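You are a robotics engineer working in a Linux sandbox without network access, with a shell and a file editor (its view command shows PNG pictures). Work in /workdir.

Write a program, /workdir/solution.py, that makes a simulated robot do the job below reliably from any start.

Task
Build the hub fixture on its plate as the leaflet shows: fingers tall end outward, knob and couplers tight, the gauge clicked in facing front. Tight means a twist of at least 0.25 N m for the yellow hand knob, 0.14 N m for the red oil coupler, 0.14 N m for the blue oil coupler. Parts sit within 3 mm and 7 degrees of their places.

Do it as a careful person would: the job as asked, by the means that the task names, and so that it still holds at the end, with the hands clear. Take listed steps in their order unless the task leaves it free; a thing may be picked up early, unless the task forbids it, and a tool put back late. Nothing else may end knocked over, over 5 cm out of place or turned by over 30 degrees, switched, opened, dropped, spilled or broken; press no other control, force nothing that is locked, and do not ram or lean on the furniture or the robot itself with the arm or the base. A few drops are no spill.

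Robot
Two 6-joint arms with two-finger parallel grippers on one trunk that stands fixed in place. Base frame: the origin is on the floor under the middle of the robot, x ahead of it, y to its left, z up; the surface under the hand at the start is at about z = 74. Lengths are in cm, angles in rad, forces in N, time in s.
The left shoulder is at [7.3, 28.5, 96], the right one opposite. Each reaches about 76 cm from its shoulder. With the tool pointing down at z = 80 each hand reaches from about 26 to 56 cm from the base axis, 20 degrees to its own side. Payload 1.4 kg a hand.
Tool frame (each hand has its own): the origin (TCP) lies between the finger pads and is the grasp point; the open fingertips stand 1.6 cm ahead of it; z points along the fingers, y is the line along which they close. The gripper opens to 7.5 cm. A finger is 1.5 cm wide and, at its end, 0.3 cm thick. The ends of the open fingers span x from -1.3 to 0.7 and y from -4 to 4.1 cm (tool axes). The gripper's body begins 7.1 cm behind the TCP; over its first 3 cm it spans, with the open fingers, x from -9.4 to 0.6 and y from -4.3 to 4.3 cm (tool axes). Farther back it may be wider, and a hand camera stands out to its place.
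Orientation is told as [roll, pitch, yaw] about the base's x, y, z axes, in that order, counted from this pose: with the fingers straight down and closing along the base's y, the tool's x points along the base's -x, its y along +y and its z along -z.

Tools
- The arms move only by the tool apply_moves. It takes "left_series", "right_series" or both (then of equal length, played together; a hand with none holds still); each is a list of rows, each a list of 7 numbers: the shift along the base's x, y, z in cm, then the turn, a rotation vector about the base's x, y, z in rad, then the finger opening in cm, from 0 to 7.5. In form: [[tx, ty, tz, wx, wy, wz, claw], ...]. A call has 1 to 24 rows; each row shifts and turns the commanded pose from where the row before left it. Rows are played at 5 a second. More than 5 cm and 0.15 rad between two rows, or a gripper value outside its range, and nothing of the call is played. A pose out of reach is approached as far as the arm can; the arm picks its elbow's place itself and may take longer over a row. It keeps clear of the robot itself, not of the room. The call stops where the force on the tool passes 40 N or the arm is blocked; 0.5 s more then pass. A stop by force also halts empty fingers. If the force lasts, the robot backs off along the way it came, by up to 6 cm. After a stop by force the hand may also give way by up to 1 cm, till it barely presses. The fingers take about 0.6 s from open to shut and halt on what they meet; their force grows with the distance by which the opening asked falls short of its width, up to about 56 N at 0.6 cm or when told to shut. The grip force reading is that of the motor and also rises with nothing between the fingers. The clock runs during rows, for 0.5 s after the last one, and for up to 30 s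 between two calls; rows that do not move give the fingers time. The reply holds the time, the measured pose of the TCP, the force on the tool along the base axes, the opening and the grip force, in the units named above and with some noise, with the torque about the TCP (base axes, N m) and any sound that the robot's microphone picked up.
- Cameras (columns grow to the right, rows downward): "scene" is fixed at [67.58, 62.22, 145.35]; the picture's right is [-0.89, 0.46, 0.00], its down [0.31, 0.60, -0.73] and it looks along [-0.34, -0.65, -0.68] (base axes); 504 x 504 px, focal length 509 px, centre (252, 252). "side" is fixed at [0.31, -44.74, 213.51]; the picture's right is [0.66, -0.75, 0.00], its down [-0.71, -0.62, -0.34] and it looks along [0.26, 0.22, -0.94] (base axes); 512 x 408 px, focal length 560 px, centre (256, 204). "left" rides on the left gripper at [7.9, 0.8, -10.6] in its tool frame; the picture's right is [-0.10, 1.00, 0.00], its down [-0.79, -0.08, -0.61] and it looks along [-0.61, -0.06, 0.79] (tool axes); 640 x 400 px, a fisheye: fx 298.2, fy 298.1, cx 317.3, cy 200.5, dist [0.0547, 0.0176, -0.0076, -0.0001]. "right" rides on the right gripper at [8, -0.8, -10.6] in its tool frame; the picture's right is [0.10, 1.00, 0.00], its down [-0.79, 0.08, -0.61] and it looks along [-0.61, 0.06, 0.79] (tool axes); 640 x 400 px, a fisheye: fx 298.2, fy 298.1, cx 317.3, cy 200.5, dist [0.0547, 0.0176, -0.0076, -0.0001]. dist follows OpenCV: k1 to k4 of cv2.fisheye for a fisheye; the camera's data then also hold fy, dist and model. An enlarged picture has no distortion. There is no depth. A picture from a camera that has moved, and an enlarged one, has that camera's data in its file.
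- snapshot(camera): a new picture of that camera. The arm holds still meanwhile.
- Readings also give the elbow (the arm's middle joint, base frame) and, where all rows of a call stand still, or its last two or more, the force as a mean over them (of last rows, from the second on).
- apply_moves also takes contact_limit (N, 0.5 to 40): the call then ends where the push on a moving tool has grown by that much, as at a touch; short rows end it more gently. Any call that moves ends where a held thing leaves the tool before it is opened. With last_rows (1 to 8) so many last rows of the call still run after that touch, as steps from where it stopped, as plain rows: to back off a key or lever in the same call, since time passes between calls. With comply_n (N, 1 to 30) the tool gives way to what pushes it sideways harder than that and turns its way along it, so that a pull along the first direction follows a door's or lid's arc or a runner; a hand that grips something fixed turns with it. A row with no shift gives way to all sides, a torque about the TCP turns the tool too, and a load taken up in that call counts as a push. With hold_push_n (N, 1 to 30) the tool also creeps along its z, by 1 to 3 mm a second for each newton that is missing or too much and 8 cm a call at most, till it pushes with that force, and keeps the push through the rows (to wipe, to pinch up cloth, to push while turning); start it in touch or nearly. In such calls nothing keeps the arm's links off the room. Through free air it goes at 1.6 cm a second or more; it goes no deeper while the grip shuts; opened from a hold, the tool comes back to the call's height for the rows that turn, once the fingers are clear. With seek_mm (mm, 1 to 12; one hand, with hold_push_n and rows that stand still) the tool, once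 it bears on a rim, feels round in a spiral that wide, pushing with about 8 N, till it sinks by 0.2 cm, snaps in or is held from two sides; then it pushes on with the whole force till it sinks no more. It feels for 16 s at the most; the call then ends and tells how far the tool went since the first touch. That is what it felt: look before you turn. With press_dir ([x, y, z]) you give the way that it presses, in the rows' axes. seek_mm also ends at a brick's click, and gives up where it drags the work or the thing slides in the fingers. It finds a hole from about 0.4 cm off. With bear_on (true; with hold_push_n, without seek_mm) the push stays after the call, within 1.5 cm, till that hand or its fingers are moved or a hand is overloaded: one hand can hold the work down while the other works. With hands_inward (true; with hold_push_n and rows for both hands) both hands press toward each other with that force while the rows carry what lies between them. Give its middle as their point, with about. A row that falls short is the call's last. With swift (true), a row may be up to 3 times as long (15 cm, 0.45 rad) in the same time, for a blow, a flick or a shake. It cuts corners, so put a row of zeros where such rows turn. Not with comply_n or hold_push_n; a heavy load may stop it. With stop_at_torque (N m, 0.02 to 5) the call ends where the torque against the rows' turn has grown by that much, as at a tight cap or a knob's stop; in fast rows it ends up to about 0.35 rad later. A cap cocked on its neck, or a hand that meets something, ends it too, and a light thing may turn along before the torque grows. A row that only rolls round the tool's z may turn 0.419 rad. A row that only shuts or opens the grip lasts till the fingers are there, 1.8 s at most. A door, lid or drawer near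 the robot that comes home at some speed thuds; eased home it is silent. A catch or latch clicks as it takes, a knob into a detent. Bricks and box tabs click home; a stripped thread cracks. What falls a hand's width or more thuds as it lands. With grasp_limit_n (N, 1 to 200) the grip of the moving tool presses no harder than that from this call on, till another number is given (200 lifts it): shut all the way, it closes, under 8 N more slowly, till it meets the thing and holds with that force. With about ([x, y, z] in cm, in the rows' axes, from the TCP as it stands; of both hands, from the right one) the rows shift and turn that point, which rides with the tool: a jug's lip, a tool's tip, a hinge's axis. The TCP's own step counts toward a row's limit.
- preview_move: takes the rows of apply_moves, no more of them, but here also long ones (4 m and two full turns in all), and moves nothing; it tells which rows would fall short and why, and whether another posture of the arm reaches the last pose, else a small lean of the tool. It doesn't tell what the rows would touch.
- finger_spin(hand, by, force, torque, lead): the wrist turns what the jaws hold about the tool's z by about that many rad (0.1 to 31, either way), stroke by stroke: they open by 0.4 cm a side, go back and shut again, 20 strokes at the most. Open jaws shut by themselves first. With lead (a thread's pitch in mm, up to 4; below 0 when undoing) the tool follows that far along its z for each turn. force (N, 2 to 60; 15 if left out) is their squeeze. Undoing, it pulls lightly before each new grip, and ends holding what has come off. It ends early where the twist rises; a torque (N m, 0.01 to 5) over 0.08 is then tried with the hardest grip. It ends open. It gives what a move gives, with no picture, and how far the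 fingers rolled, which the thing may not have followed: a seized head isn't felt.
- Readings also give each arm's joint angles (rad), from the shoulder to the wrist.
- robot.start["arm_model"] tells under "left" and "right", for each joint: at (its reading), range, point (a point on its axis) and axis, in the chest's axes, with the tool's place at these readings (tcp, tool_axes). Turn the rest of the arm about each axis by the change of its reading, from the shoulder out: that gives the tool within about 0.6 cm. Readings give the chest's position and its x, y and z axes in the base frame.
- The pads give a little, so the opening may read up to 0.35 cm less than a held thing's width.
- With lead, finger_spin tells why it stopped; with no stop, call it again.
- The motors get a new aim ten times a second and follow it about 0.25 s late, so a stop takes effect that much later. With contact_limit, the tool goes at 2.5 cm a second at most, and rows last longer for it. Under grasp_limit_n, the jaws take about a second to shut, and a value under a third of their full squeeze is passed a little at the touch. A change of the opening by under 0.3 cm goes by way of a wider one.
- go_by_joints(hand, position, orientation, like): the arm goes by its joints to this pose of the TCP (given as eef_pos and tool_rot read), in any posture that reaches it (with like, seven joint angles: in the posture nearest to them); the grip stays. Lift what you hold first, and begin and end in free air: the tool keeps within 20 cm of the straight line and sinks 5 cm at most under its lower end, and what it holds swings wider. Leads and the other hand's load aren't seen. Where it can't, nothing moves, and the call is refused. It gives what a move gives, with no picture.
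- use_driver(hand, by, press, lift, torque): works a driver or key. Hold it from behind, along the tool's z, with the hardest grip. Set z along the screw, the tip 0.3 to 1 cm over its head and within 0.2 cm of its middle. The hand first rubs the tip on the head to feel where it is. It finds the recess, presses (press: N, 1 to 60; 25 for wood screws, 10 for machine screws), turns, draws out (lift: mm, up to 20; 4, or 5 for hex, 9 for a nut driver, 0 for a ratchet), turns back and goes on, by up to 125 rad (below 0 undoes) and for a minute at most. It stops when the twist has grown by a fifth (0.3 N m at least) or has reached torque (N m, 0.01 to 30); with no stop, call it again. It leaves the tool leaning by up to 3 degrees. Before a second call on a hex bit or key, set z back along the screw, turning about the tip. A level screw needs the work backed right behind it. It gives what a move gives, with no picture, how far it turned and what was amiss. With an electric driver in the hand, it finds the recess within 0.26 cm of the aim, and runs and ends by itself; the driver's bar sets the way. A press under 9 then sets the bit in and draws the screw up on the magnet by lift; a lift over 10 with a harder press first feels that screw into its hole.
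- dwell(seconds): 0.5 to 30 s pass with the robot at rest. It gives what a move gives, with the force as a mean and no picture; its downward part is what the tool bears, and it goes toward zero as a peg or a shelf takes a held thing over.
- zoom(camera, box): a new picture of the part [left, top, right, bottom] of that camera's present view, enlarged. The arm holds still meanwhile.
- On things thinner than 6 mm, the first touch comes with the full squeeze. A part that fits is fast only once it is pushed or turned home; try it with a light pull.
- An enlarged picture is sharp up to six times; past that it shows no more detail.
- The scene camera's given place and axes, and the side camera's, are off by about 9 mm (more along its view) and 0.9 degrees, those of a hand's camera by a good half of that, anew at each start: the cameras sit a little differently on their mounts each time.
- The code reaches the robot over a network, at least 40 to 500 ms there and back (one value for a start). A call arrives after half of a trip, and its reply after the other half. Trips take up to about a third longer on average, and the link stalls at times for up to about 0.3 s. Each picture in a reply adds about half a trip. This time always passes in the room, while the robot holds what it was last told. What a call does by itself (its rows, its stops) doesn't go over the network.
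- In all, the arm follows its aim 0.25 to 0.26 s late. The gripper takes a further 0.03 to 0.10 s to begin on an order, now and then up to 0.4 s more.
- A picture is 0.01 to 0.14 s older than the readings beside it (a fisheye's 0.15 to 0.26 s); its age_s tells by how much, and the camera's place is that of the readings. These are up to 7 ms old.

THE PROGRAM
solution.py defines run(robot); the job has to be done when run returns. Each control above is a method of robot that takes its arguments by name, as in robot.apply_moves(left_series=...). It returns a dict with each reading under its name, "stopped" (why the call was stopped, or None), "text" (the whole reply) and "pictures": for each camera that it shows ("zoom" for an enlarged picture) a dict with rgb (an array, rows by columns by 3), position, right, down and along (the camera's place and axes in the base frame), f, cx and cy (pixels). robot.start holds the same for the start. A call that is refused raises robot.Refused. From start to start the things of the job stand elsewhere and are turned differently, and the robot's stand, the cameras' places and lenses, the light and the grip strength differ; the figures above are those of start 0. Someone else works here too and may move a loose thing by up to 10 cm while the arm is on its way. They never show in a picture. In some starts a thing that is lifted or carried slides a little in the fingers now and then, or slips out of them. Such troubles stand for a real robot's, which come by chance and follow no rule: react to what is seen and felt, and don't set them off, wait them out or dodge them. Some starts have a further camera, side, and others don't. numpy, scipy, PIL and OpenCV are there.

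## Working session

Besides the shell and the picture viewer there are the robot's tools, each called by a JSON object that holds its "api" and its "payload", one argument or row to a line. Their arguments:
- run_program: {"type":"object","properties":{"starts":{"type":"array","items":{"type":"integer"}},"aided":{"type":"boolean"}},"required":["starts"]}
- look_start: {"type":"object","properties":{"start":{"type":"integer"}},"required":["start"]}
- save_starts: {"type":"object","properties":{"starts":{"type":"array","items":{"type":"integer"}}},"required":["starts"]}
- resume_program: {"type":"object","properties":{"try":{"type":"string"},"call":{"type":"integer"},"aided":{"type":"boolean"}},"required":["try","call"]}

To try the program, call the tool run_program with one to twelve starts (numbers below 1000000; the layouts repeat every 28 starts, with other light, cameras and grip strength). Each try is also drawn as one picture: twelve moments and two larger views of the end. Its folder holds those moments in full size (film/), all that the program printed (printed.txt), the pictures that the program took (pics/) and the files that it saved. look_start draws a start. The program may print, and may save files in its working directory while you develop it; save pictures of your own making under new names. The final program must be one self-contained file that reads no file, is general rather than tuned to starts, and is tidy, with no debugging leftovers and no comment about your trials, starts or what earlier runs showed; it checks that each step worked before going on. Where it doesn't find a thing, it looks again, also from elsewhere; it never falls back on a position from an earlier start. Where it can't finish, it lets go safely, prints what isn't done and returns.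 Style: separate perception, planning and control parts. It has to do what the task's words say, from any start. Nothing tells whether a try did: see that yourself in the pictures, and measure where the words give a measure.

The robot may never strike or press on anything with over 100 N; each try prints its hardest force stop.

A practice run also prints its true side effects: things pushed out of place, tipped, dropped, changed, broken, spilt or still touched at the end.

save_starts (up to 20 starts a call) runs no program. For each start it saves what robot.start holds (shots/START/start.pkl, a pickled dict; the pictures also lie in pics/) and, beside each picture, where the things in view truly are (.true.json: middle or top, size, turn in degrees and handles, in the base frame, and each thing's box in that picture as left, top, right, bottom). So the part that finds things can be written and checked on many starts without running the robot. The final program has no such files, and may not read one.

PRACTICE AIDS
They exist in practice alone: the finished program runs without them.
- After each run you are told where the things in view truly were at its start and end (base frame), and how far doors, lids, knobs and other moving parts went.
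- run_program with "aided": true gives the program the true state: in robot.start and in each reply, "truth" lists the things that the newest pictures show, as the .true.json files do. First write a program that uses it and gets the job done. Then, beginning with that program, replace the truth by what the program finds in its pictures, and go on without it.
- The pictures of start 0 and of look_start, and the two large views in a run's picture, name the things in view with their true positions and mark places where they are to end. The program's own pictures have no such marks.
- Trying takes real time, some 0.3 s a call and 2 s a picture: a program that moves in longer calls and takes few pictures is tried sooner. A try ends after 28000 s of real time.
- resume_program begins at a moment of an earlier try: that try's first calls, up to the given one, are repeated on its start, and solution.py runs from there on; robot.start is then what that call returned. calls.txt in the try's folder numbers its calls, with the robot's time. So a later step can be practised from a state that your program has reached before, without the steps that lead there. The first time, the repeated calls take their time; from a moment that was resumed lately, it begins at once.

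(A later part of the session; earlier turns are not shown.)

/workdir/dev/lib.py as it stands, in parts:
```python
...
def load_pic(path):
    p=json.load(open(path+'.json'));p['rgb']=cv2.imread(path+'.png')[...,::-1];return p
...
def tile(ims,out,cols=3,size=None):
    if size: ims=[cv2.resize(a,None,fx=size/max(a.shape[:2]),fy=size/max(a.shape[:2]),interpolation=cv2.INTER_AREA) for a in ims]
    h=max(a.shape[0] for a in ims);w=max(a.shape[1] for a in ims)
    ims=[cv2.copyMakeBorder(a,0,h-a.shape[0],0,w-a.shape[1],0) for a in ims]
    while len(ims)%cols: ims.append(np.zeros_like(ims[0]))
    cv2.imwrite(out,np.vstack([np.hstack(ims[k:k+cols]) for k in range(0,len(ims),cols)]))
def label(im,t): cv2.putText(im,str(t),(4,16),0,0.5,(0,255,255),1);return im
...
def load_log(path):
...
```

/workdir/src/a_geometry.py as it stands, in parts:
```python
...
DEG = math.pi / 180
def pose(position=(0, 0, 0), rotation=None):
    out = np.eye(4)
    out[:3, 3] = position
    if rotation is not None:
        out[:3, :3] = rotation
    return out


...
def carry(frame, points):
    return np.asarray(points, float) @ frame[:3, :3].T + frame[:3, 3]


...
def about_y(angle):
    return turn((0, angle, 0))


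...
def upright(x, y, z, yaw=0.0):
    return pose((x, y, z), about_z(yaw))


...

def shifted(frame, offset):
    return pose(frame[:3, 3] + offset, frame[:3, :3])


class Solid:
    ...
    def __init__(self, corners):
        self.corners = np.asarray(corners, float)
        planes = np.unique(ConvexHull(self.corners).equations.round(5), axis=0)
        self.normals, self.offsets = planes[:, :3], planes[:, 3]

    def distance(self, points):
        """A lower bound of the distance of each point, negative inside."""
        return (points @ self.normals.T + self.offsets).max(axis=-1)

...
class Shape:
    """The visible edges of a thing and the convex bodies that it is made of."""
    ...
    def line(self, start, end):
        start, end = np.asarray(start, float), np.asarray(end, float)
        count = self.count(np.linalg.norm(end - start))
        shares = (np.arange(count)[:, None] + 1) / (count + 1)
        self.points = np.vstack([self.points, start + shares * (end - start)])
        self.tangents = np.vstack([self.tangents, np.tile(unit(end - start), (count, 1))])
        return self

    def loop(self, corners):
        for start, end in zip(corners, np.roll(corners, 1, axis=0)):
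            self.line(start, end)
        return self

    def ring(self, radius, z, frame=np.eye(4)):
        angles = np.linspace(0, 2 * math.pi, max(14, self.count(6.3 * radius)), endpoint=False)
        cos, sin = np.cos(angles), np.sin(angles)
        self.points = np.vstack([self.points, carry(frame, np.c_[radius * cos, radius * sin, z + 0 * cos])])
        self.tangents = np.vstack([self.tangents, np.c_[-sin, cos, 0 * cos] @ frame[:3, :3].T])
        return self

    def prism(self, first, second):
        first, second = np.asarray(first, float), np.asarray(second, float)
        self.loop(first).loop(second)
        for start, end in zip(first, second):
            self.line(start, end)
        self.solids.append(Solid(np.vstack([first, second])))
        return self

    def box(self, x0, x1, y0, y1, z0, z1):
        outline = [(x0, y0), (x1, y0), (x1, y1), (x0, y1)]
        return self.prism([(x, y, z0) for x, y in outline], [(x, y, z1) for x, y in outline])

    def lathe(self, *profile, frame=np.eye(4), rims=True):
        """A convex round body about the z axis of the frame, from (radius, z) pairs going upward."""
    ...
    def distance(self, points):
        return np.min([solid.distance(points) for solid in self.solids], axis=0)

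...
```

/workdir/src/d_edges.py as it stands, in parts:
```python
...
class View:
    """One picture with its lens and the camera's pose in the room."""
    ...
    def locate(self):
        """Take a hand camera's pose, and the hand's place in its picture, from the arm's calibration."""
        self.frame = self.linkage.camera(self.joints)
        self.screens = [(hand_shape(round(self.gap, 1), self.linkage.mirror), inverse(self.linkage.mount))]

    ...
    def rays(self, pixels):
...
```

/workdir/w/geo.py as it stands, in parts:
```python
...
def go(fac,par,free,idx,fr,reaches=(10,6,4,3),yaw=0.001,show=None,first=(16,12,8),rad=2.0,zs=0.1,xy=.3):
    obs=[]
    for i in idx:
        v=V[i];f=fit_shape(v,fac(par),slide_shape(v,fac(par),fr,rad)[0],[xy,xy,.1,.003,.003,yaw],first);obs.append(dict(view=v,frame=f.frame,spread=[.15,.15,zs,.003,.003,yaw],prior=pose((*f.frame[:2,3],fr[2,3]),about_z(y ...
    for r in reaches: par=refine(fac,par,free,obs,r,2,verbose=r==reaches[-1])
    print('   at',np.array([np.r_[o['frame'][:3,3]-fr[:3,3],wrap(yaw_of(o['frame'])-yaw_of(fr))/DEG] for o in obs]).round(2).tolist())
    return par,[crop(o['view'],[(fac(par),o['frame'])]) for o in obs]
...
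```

View /workdir/w/a.png

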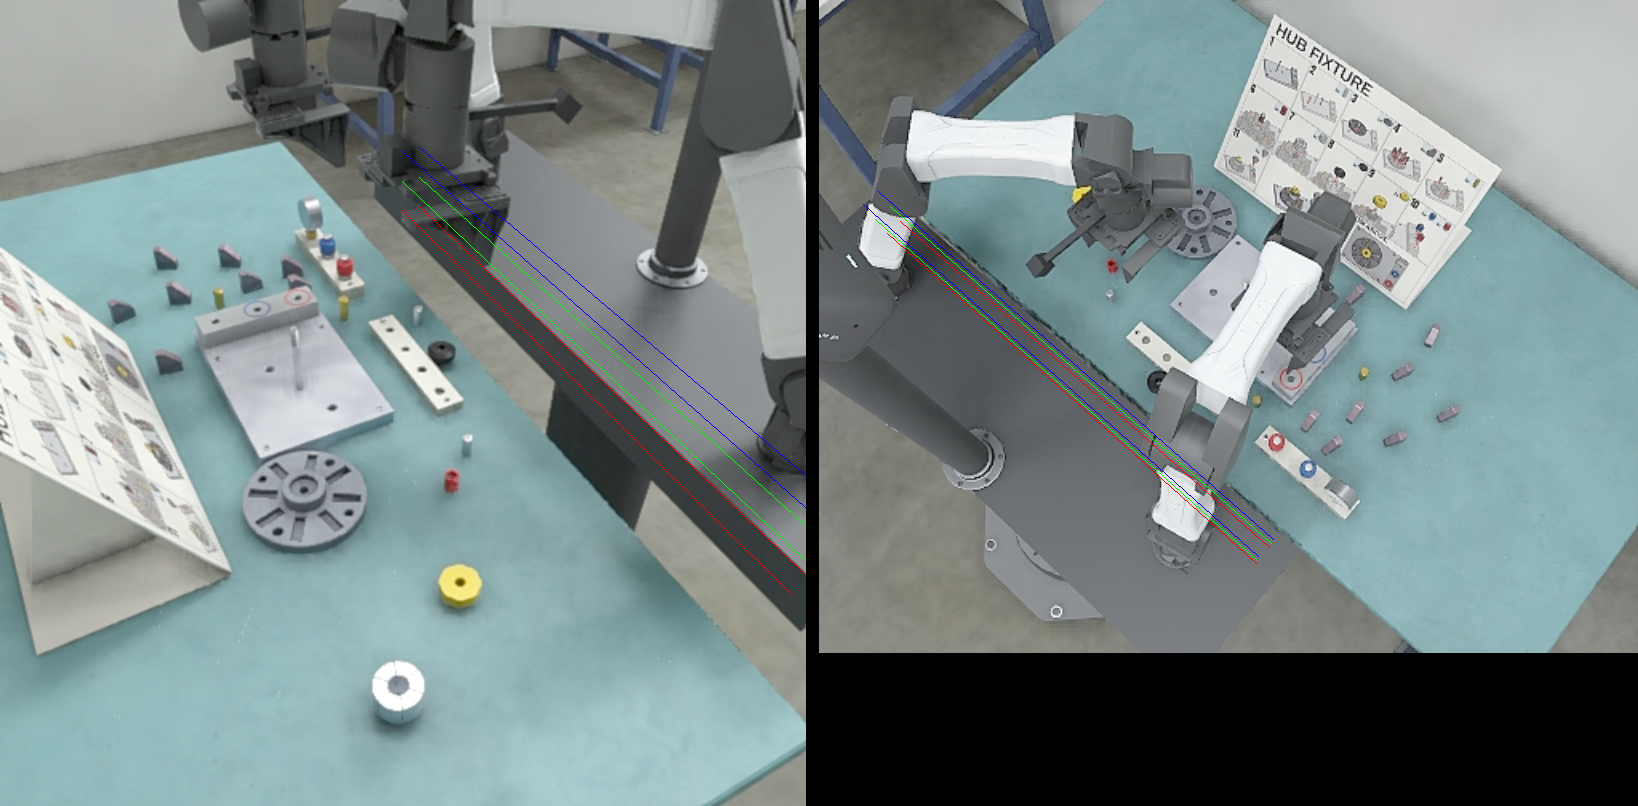

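```bash
cd /workdir && cat > w/t.py <<'E'
exec(open('dev/multi.py').read())
VS=[View(load_pic(f'shots/{s}/pics/000_scene')) for s in range(28)]
def tri(obs):
    A=np.zeros((3,3));b=np.zeros(3)
    for v,px in obs:
        v=VS[v];r=v.rays(np.array(px,float));M=np.eye(3)-np.outer(r,r);A+=M;b+=M@v.frame[:3,3]
    return np.linalg.solve(A,b).round(1)
print('right top',tri([(3,(191,400)),(2,(289,98)),(1,(264,92)),(4,(349,130)),(5,(341,139)),(6,(286,143))]))
print('left top',tri([(5,(383,401)),(4,(406,432)),(2,(452,394))]))
print('right bottom',tri([(3,(188,421)),(2,(289,113)),(1,(266,107))]))
print('left bottom',tri([(5,(379,425)),(4,(408,462))]))
pl=pickle.load(open('w/plates.pkl','rb'));print(type(pl),list(pl.items())[:2] if isinstance(pl,dict) else pl[:2])
E
OMP_NUM_THREADS=1 python w/t.py
```

```text
right top [ 16.6 -42.1  84.2]
left top [18.8 41.9 85.4]
right bottom [ 15.6 -43.1  80.2]
left bottom [18.3 43.9 82.6]
<class 'dict'> [(0, array([ 43.744, -13.099,   0.676])), (2, array([47.059, -6.309, -0.041]))]
```

```bash
cd /workdir && cat > w/t.py <<'E'
exec(open('dev/lib.py').read())
d=load_log('runs/014_start0/log.pkl');V=d['V']
tile([label((255*(V[i].rgb[...,::-1]/255.)**0.75).astype(np.uint8),i) for i in (79,80,81,82,83,77,78,87,62,63,96,92)],'w/a.png',4,480)
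E
OMP_NUM_THREADS=1 python w/t.py
```

```text
(no output)
```

View /workdir/w/a.png

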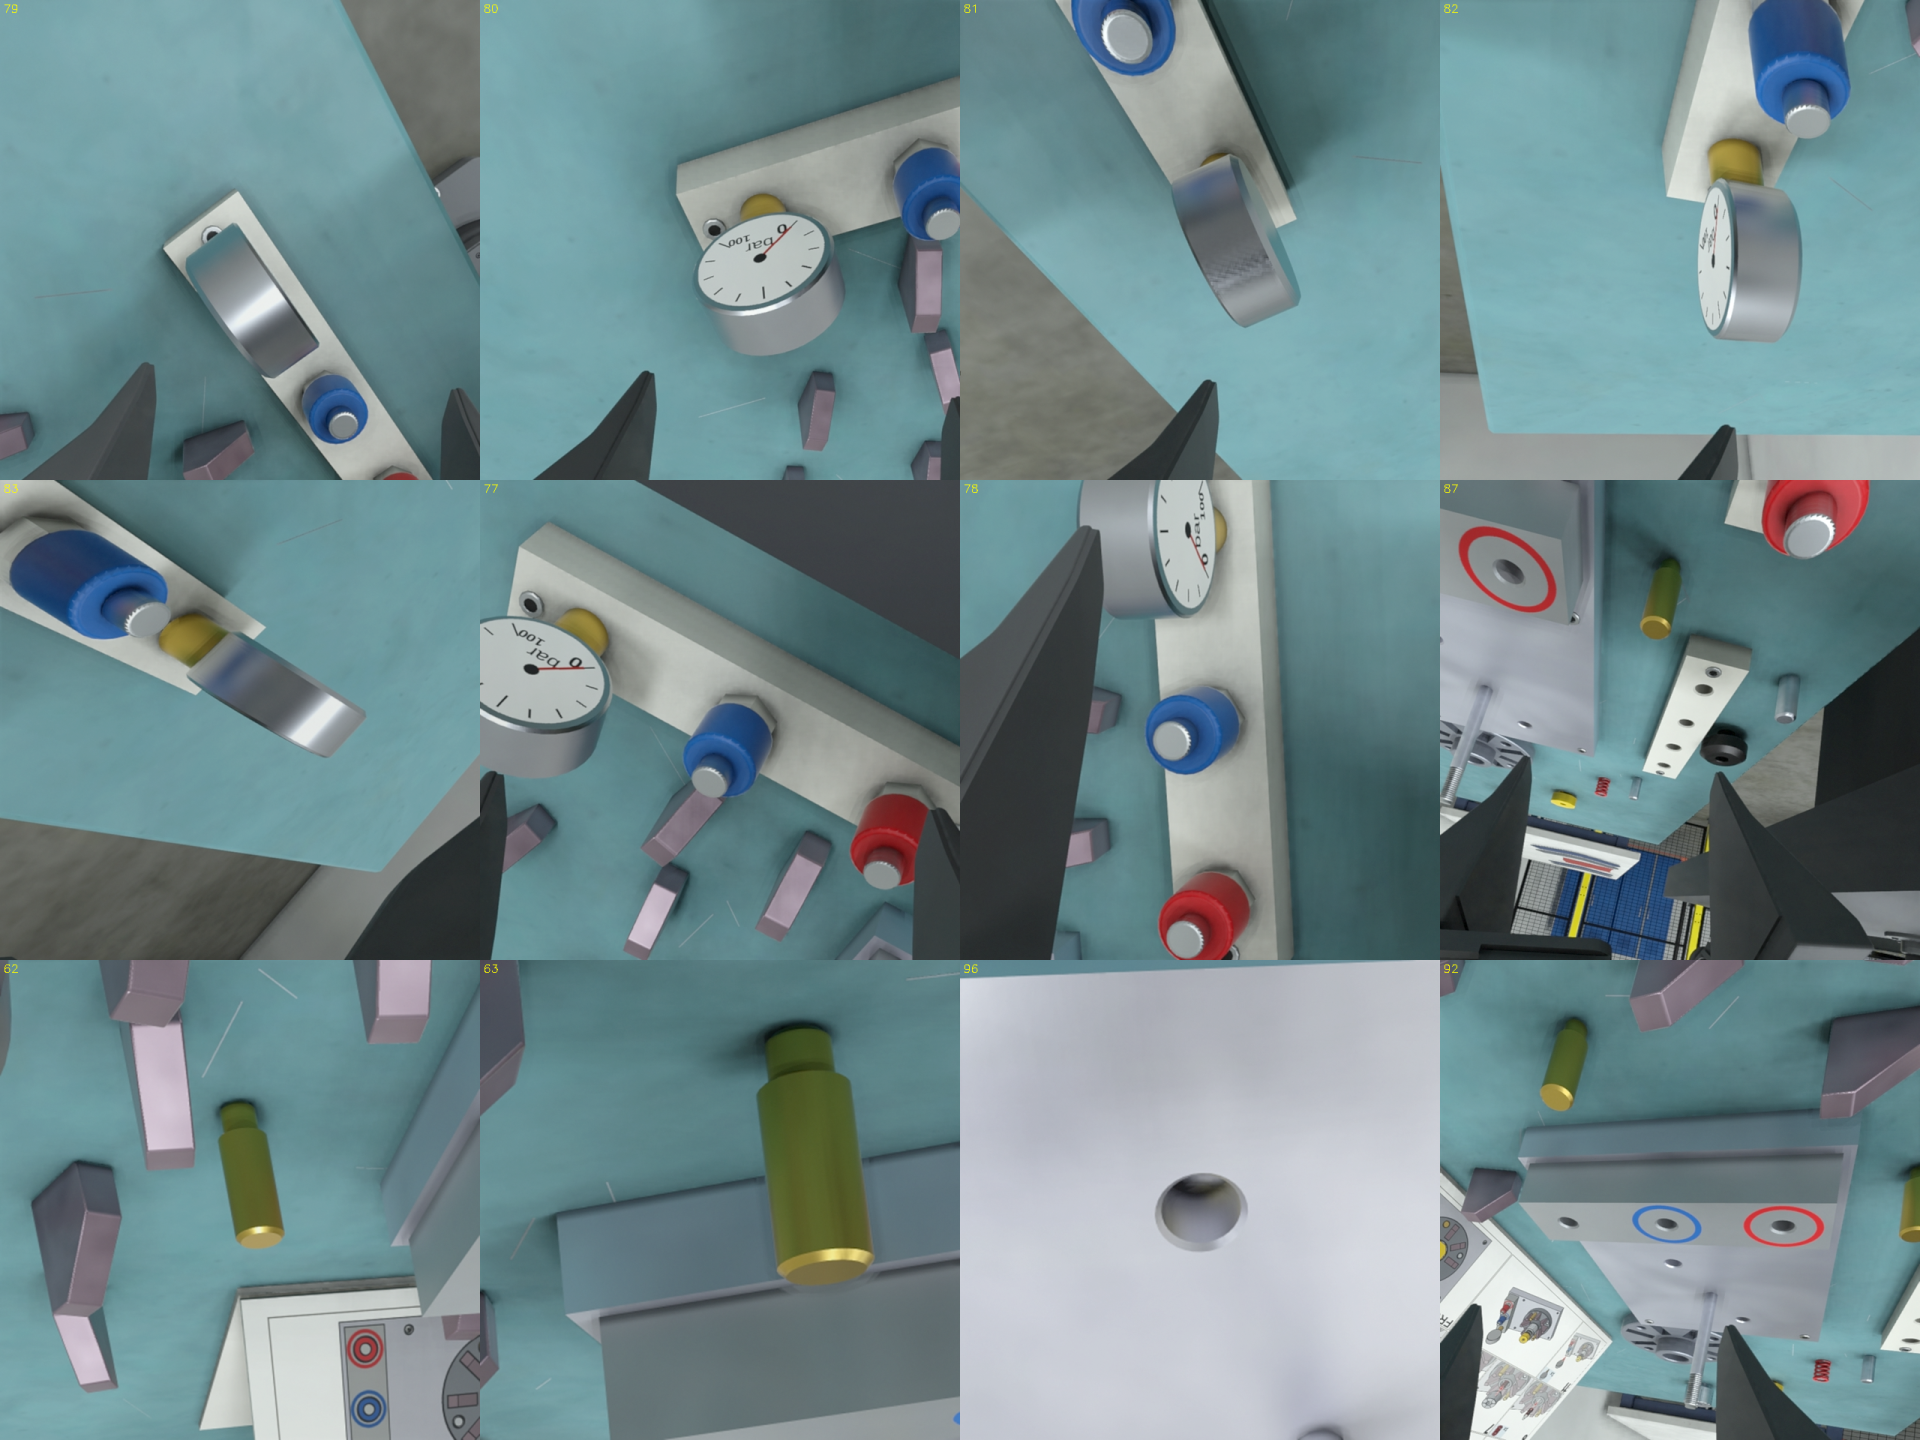

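```bash
cd /workdir && cat > w/t.py <<'E'
exec(open('w/geo.py').read())
def gauge(p):
    s=Shape(0.15);F=pose((0,0,p['c']),about_y(math.pi/2))
    s.lathe((p['R']-p['ch'],-p['a']),(p['R'],p['ch']-p['a']),(p['R'],p['b']-p['ch']),(p['R']-p['ch'],p['b']),frame=F).ring(p['w'],-p['a'],F).ring(p['k'],-p['a']-0.03,F)
    return s.lathe((p['s'],0),(p['s'],p['c']-p['R']+.2),rims=False).ring(p['s'],0)
fr=P@upright(-14.9,-31.76,Z+2-P[2,3])
par,ims=go(gauge,dict(c=4.0,R=2.5,ch=0.1,a=0.95,b=0.95,w=2.25,k=0.2,s=0.8),['c','R','ch','a','b','w','k','s'],[79,80,81,82,83,77],fr,yaw=0.03,zs=0.03,rad=1.0)
def rack(p):
    s=Shape(0.3).box(-p['w'],p['w'],-p['l'],p['l'],0,p['h'])
    for m in(1,-1): s.ring(p['r'],p['h'],upright(0,m*p['a'],0)).ring(p['r'],p['h'],upright(0,m*p['b'],0)).ring(0.215,p['h']+.12,upright(0,m*p['s'],0))
    return s
fr=P@upright(-15.5,0.5,Z-P[2,3])
par,im2=go(rack,dict(w=1.6,l=9.5,h=1.8,r=.5,a=2.2,b=6.6,s=8.4),list('wlhrabs'),[84,85,86,87,88,2],fr,reaches=(16,12,10,6,4,3),yaw=0.03,zs=0.03,rad=2.5,xy=1)
tile(ims+im2,'w/a.png',6,320)
E
OMP_NUM_THREADS=1 python w/t.py
```

```text
support 0.782 c=4.103(0.017) R=2.479(0.005) ch=0.103(0.004) a=1.113(0.013) b=0.976(0.014) w=2.191(0.007) k=0.210(0.013) s=0.861(0.011)
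   at [[0.05, 0.13, 0.02, 0.15], [0.07, 0.13, 0.04, 0.38], [0.07, 0.26, -0.01, 1.27], [0.13, 0.27, -0.02, 0.21], [0.31, 0.71, 0.01, 0.46], [0.02, -0.08, 0.0, -0.28]]
support 0.703 w=1.798(0.007) l=9.532(0.028) h=1.726(0.034) r=0.543(0.012) a=2.236(0.025) b=6.780(0.027) s=8.745(0.029)
   at [[-0.05, 0.35, 0.0, -0.24], [0.01, 0.22, 0.0, -0.03], [-0.01, 0.19, -0.01, -0.33], [-0.16, 0.01, 0.01, 0.39], [3.22, -2.11, 0.01, 0.24], [-0.05, 0.23, 0.02, 0.21]]
```

View /workdir/w/a.png

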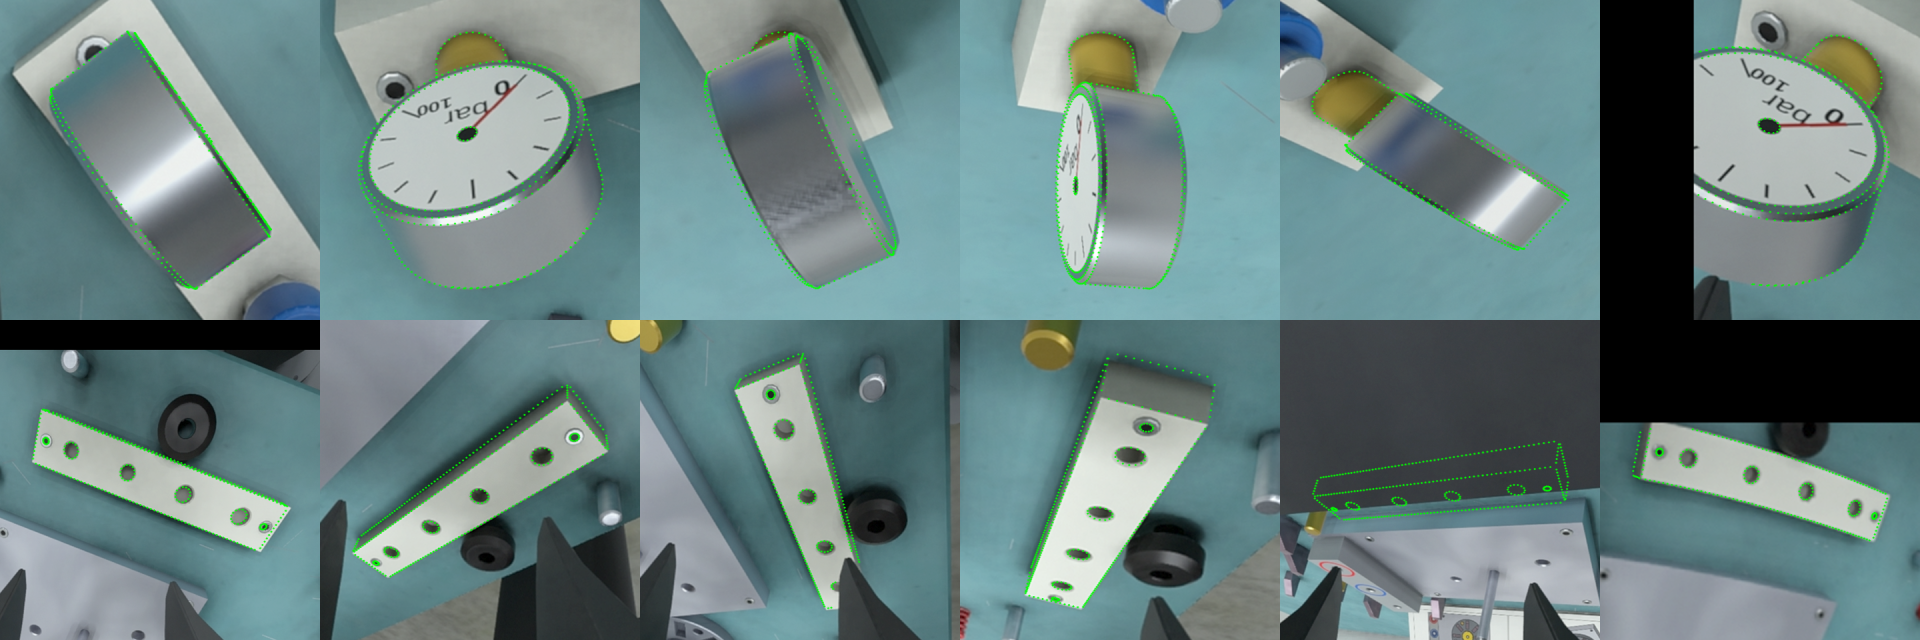

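```bash
cd /workdir && cat > src/b_models.py <<'E'
# =============================================================================
# Models: the hand, the bench, the fixture and its parts
# =============================================================================

TABLE_Z = 74.0
OPEN = 7.5
PLATE_THICKNESS, MANIFOLD_HEIGHT, STUD_HEIGHT, RACK_HEIGHT = 2.0, 2.5, 9.4, 2.0
DISC_HEIGHT, BOSS_HEIGHT, POCKET_DEPTH, POCKET_MIDDLE = 1.6, 3.2, 0.65, 4.59
DOWEL_HOLES = [(2.105, -5.081), (-2.105, 5.081)]
PIN_HOLES = [(5.081, 2.105), (-5.081, -2.105)]
PORTS = {"red coupler": (-5.8, -14.5), "blue coupler": (0.0, -14.5), "gauge": (5.8, -14.5)}
RACK_SEATS = {"red coupler": 6.1, "blue coupler": 0.0, "gauge": -6.1}


def finger_outline(gap):
    """The edges of both of the gripper's fingers that stand out in the hand's camera."""
    shape = Shape(0.17)
    for sign in (1, -1):
        tip, knee, root, inner_tip, heel, back = (np.array([x, sign * (y + gap / 2), z]) for x, y, z in (
            (0.532, 0.268, 1.642), (0.508, 0.78, -1.127), (0.573, 2.46, -5.267),
            (0.321, 0.015, 1.806), (-1.29, -0.021, 0.844), (-4.426, 0.18, -2.721)))
        for start, end in ((tip, knee), (knee, root), (inner_tip, heel), (heel, back), (tip, inner_tip)):
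            shape.line(0.92 * start + 0.08 * end, 0.08 * start + 0.92 * end)
    return shape


@functools.lru_cache(maxsize=96)
def hand_shape(gap):
    """Fingers, gripper body and wrist in the tool frame."""
    shape = Shape(1.0)
    sections = [(1.8, 0.1, 0.5, 0.27), (0.84, -1.3, 0.55, 0.43), (-1.13, -3.05, 0.55, 0.8),
                (-2.72, -4.45, 0.57, 1.45), (-5.27, -8.0, 0.6, 2.46), (-7.1, -9.4, 0.6, 2.5)]
    for sign in (1, -1):
        loops = [[(back, sign * gap / 2, z), (front, sign * gap / 2, z), (front, sign * (gap / 2 + thick), z),
                  (back, sign * (gap / 2 + thick), z)] for z, back, front, thick in sections]
        for lower, upper in zip(loops, loops[1:]):
            shape.prism(lower, upper)
    return shape.box(-9.4, 0.9, -5.0, 5.0, -10.1, -6.6).box(-8.6, -0.2, -4.2, 4.2, -20.0, -10.1)


@functools.lru_cache(maxsize=64)
def hand_skin(gap):
    """Points on the hand and its camera, and the room that each of them should keep."""
    camera = Shape(1.0).box(6.4, 10.8, -2.5, 2.5, -13.4, -9.4).box(-0.2, 8, -1.5, 1.5, -16.0, -11.8)
    points = np.vstack([solid.skin(0.35 if solid.corners[:, 2].min() > -3 else 1.0)
                        for solid in hand_shape(gap).solids + camera.solids])
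    return points, np.interp(np.linalg.norm(points, axis=1), (2.5, 7, 14), (0.1, 0.3, 0.8))


def plate_shape():
    """The origin is the foot of the stud, x points away from the robot."""
    shape = Shape(0.4).box(-8.5, 8.5, -17, 9, -PLATE_THICKNESS, 0).box(-8, 8, -16.5, -12.5, 0, MANIFOLD_HEIGHT)
    shape.lathe((0.493, 0), (0.493, STUD_HEIGHT), rims=False).ring(0.395, STUD_HEIGHT)
    for x, y in DOWEL_HOLES:
        shape.ring(0.64, 0, upright(x, y, 0))
    for x, y in itertools.product((-7.3, 7.3), (-10, 7.8)):
        shape.ring(0.215, 0.125, upright(x, y, 0))
    for name, (x, y) in PORTS.items():
        for radius in (0.51,) if name == "gauge" else (0.52, 1.5, 1.82):
            shape.ring(radius, MANIFOLD_HEIGHT, upright(x, y, 0))
    return shape


def rack_shape(half_width, half_length, height, screws, holes=()):
    shape = Shape(0.4).box(-half_width, half_width, -half_length, half_length, 0, height)
    for sign in (1, -1):
        shape.ring(0.215, height + 0.12, upright(0, sign * screws, 0))
        for y in holes:
            shape.ring(0.54, height, upright(0, sign * y, 0))
    return shape


def leaflet_shape():
    return Shape(1.0).prism(*([(0, y, 0), (14, y, 26.5), (20, y, 0)] for y in (-21, 21)))


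def body_shape():
    shape = Shape(0.25).lathe((6.8, 0), (6.8, DISC_HEIGHT - 0.09), (6.71, DISC_HEIGHT))
    shape.lathe((2.4, DISC_HEIGHT), (2.4, BOSS_HEIGHT - 0.08), (2.32, BOSS_HEIGHT)).ring(1.54, BOSS_HEIGHT)
    for index in range(8):
        shape.loop(carry(upright(0, 0, DISC_HEIGHT, index * 45 * DEG),
                         [(2.98, -0.625, 0), (6.2, -0.625, 0), (6.2, 0.625, 0), (2.98, 0.625, 0)]))
    for x, y in DOWEL_HOLES:
        shape.ring(0.62, DISC_HEIGHT, upright(x, y, 0))
    for x, y in PIN_HOLES:
        shape.ring(0.56, DISC_HEIGHT, upright(x, y, 0))
    return shape


def finger_shape():
    """The tall end lies toward +x."""
    side = [(-1.55, 0), (1.55, 0), (1.55, 3.4), (0.48, 3.4), (-1.55, 1.52)]
    return Shape(0.14).prism(*([(x, y, z) for x, z in side] for y in (-0.59, 0.59)))


def knob_shape():
    corners = [(radius * math.cos(angle), radius * math.sin(angle)) for lobe in range(8)
               for radius, angle in ((2.135, (45 * lobe - 7.6) * DEG), (2.135, (45 * lobe + 7.6) * DEG),
                                     (2.02, (45 * lobe + 22.5) * DEG))]
    shape = Shape(0.15).lathe((2.06, 0), (2.06, 1.45), rims=False).ring(0.55, 1.45)
    return shape.loop([(x, y, 0) for x, y in corners]).loop([(x, y, 1.45) for x, y in corners])


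def coupler_shape():
    """The origin lies under the hexagon; the threaded stem hangs below it."""
    shape = Shape(0.13).lathe((1.19, 0.75), (1.19, 2.57), (1.09, 2.67)).lathe((0.58, 2.67), (0.58, 3.49))
    return shape.lathe((1.25, 0), (1.25, 0.75), rims=False).lathe((0.48, -1.2), (0.48, 0))


def gauge_shape():
    """The origin lies under the brass neck, the dial faces -x."""
    case = pose((0, 0, 4.1), about_y(math.pi / 2))
    shape = Shape(0.18).lathe((2.38, -1.05), (2.48, -0.95), (2.48, 0.9), (2.38, 1.0), frame=case)
    shape.ring(2.19, -1.05, case).ring(0.21, -1.08, case)
    return shape.lathe((0.85, 0), (0.85, 1.8), rims=False).ring(0.85, 0).lathe((0.48, -1.2), (0.48, 0))


class Kind:
    """A sort of part: its shape, the turn about z after which it looks the same, and how it is held."""

    def __init__(self, name, shape, colour, period, grip, width, force, flips=False):
        self.name, self.shape, self.colour, self.period, self.flips = name, shape, colour, period, flips
        self.grip, self.width, self.force = np.array(grip, float), width, force
        corners = shape.corners
        self.radius, self.height = np.linalg.norm(corners[:, :2], axis=1).max(), corners[:, 2].max()
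        self.middle = np.array([0, 0, self.height / 2])
        self.skin = np.vstack([solid.skin(0.8) for solid in shape.solids])


ROUND, FULL = 0.0, 2 * math.pi
DOWEL = Kind("dowel", Shape(0.1).lathe((0.48, 0), (0.6, 0.12), (0.6, 2.68), (0.48, 2.8)),
             "steel", ROUND, (0, 0, 2.3), 1.2, 25, flips=True)
BODY = Kind("body", body_shape(), "steel", math.pi, (0, 0, 2.8), 4.8, 56)
FINGER = Kind("finger", finger_shape(), "mauve", FULL, (0.55, 0, 2.2), 1.18, 25)
PIN = Kind("pin", Shape(0.12).lathe((0.4, 0), (0.48, 0.08), (0.48, 0.87))
           .lathe((0.6, 0.87), (0.695, 0.97), (0.695, 3.58), (0.575, 3.7)), "yellow", ROUND, (0, 0, 2.7), 1.39, 25)
SPRING = Kind("spring", Shape(0.1).lathe((0.85, 0), (0.85, 2.2)).ring(0.555, 2.2),
              "red", ROUND, (0, 0, 1.7), 1.7, 15, flips=True)
COLLET = Kind("collet", Shape(0.16).lathe((1.49, 0), (1.49, 0.88)).lathe((2.3, 0.88), (2.3, 3.4)).ring(1.025, 3.4),
              "steel", ROUND, (0, 0, 2.4), 4.6, 30)
CONE = Kind("cone", Shape(0.15).lathe((0.9, 0), (1.9, 1.0), (1.9, 2.05), (1.4, 2.4)).ring(0.59, 2.4),
            "black", ROUND, (0, 0, 1.6), 3.8, 25)
KNOB = Kind("knob", knob_shape(), "yellow", 45 * DEG, (0, 0, 1.0), 4.23, 30)
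RED_COUPLER = Kind("red coupler", coupler_shape(), "red", ROUND, (0, 0, 1.8), 2.38, 30)
BLUE_COUPLER = Kind("blue coupler", coupler_shape(), "blue", ROUND, (0, 0, 1.8), 2.38, 30)
GAUGE = Kind("gauge", gauge_shape(), "steel", FULL, (0, 0, 4.6), 4.96, 40)
LOOSE_COUNTS = {BODY: 1, COLLET: 1, KNOB: 1, CONE: 1, FINGER: 8, PIN: 2, SPRING: 1, DOWEL: 2}

PLATE = plate_shape()
RACK = rack_shape(1.6, 9.35, RACK_HEIGHT, 8.2)
SPARE_RACK = rack_shape(1.8, 9.55, 1.5, 8.75, (2.25, 6.75))
LEAFLET = leaflet_shape()
BEAM = Shape(5.0).box(-20, 17.3, -42.5, 42.5, 80.5, 85.3)
BENCH_PLAN = {"rack": (RACK, -14.85, -25.55), "spare rack": (SPARE_RACK, -15.55, 0.75), "leaflet": (LEAFLET, 16.2, 0.3)}
TABLE_SPAN = np.array([(-23.4, -68.0), (45.5, 60.5)])


E
python - <<'E'
import re
p='/workdir/src/a_geometry.py';s=open(p).read()
s=s.replace('''        planes = np.unique(ConvexHull(self.corners).equations.round(5), axis=0)
        self.normals, self.offsets = planes[:, :3], planes[:, 3]
''','''        hull = ConvexHull(self.corners)
        planes = np.unique(hull.equations.round(5), axis=0)
        self.normals, self.offsets, self.facets = planes[:, :3], planes[:, 3], self.corners[hull.simplices]
        self.low, self.high = self.corners.min(axis=0), self.corners.max(axis=0)

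    def skin(self, spacing):
        """Points all over the surface."""
        count = math.ceil(np.ptp(self.corners, axis=0).max() / spacing)
        shares = np.array([(a, b, count - a - b) for a in range(count + 1) for b in range(count + 1 - a)]) / count
        points = np.vstack([self.corners, (shares @ self.facets).reshape(-1, 3)])
        return points[np.unique(np.round(points / (0.8 * spacing)), axis=0, return_index=True)[1]]
''')
s=s.replace('''    def distance(self, points):
        return np.min([solid.distance(points) for solid in self.solids], axis=0)
''','''    def room(self, points, wanted, enough):
        """The least distance that is left beyond what each point wants, or enough if that is less."""
        for solid in self.solids:
            near = np.maximum(solid.low - points, points - solid.high).max(axis=1) < wanted + enough
            if near.any():
                enough = min(enough, (solid.distance(points[near]) - wanted[near]).min())
        return enough
''')
s=s.replace('''def shifted(frame, offset):''','''def turned(frame, rotation, pivot):
    return pose(pivot + rotation @ (frame[:3, 3] - pivot), rotation @ frame[:3, :3])


def shifted(frame, offset):''')
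open(p,'w').write(s)
p='/workdir/src/d_edges.py';s=open(p).read()
s=s.replace("hand_shape(round(self.gap, 1), self.linkage.mirror)","hand_shape(round(self.gap, 1))")
open(p,'w').write(s)
E
cat > w/t.py <<'E'
exec(open('dev/lib.py').read())
t=time.time();p,m=hand_skin(3.0);print(len(p),time.time()-t,[(k.name,len(k.skin),len(k.shape.points)) for k in LOOSE_COUNTS])
E
OMP_NUM_THREADS=1 python w/t.py
```

```text
3290 0.04271125793457031 [('body', 1063, 1076), ('collet', 266, 340), ('knob', 114, 215), ('cone', 118, 282), ('finger', 70, 210), ('pin', 68, 205), ('spring', 34, 143), ('dowel', 42, 136)]
```

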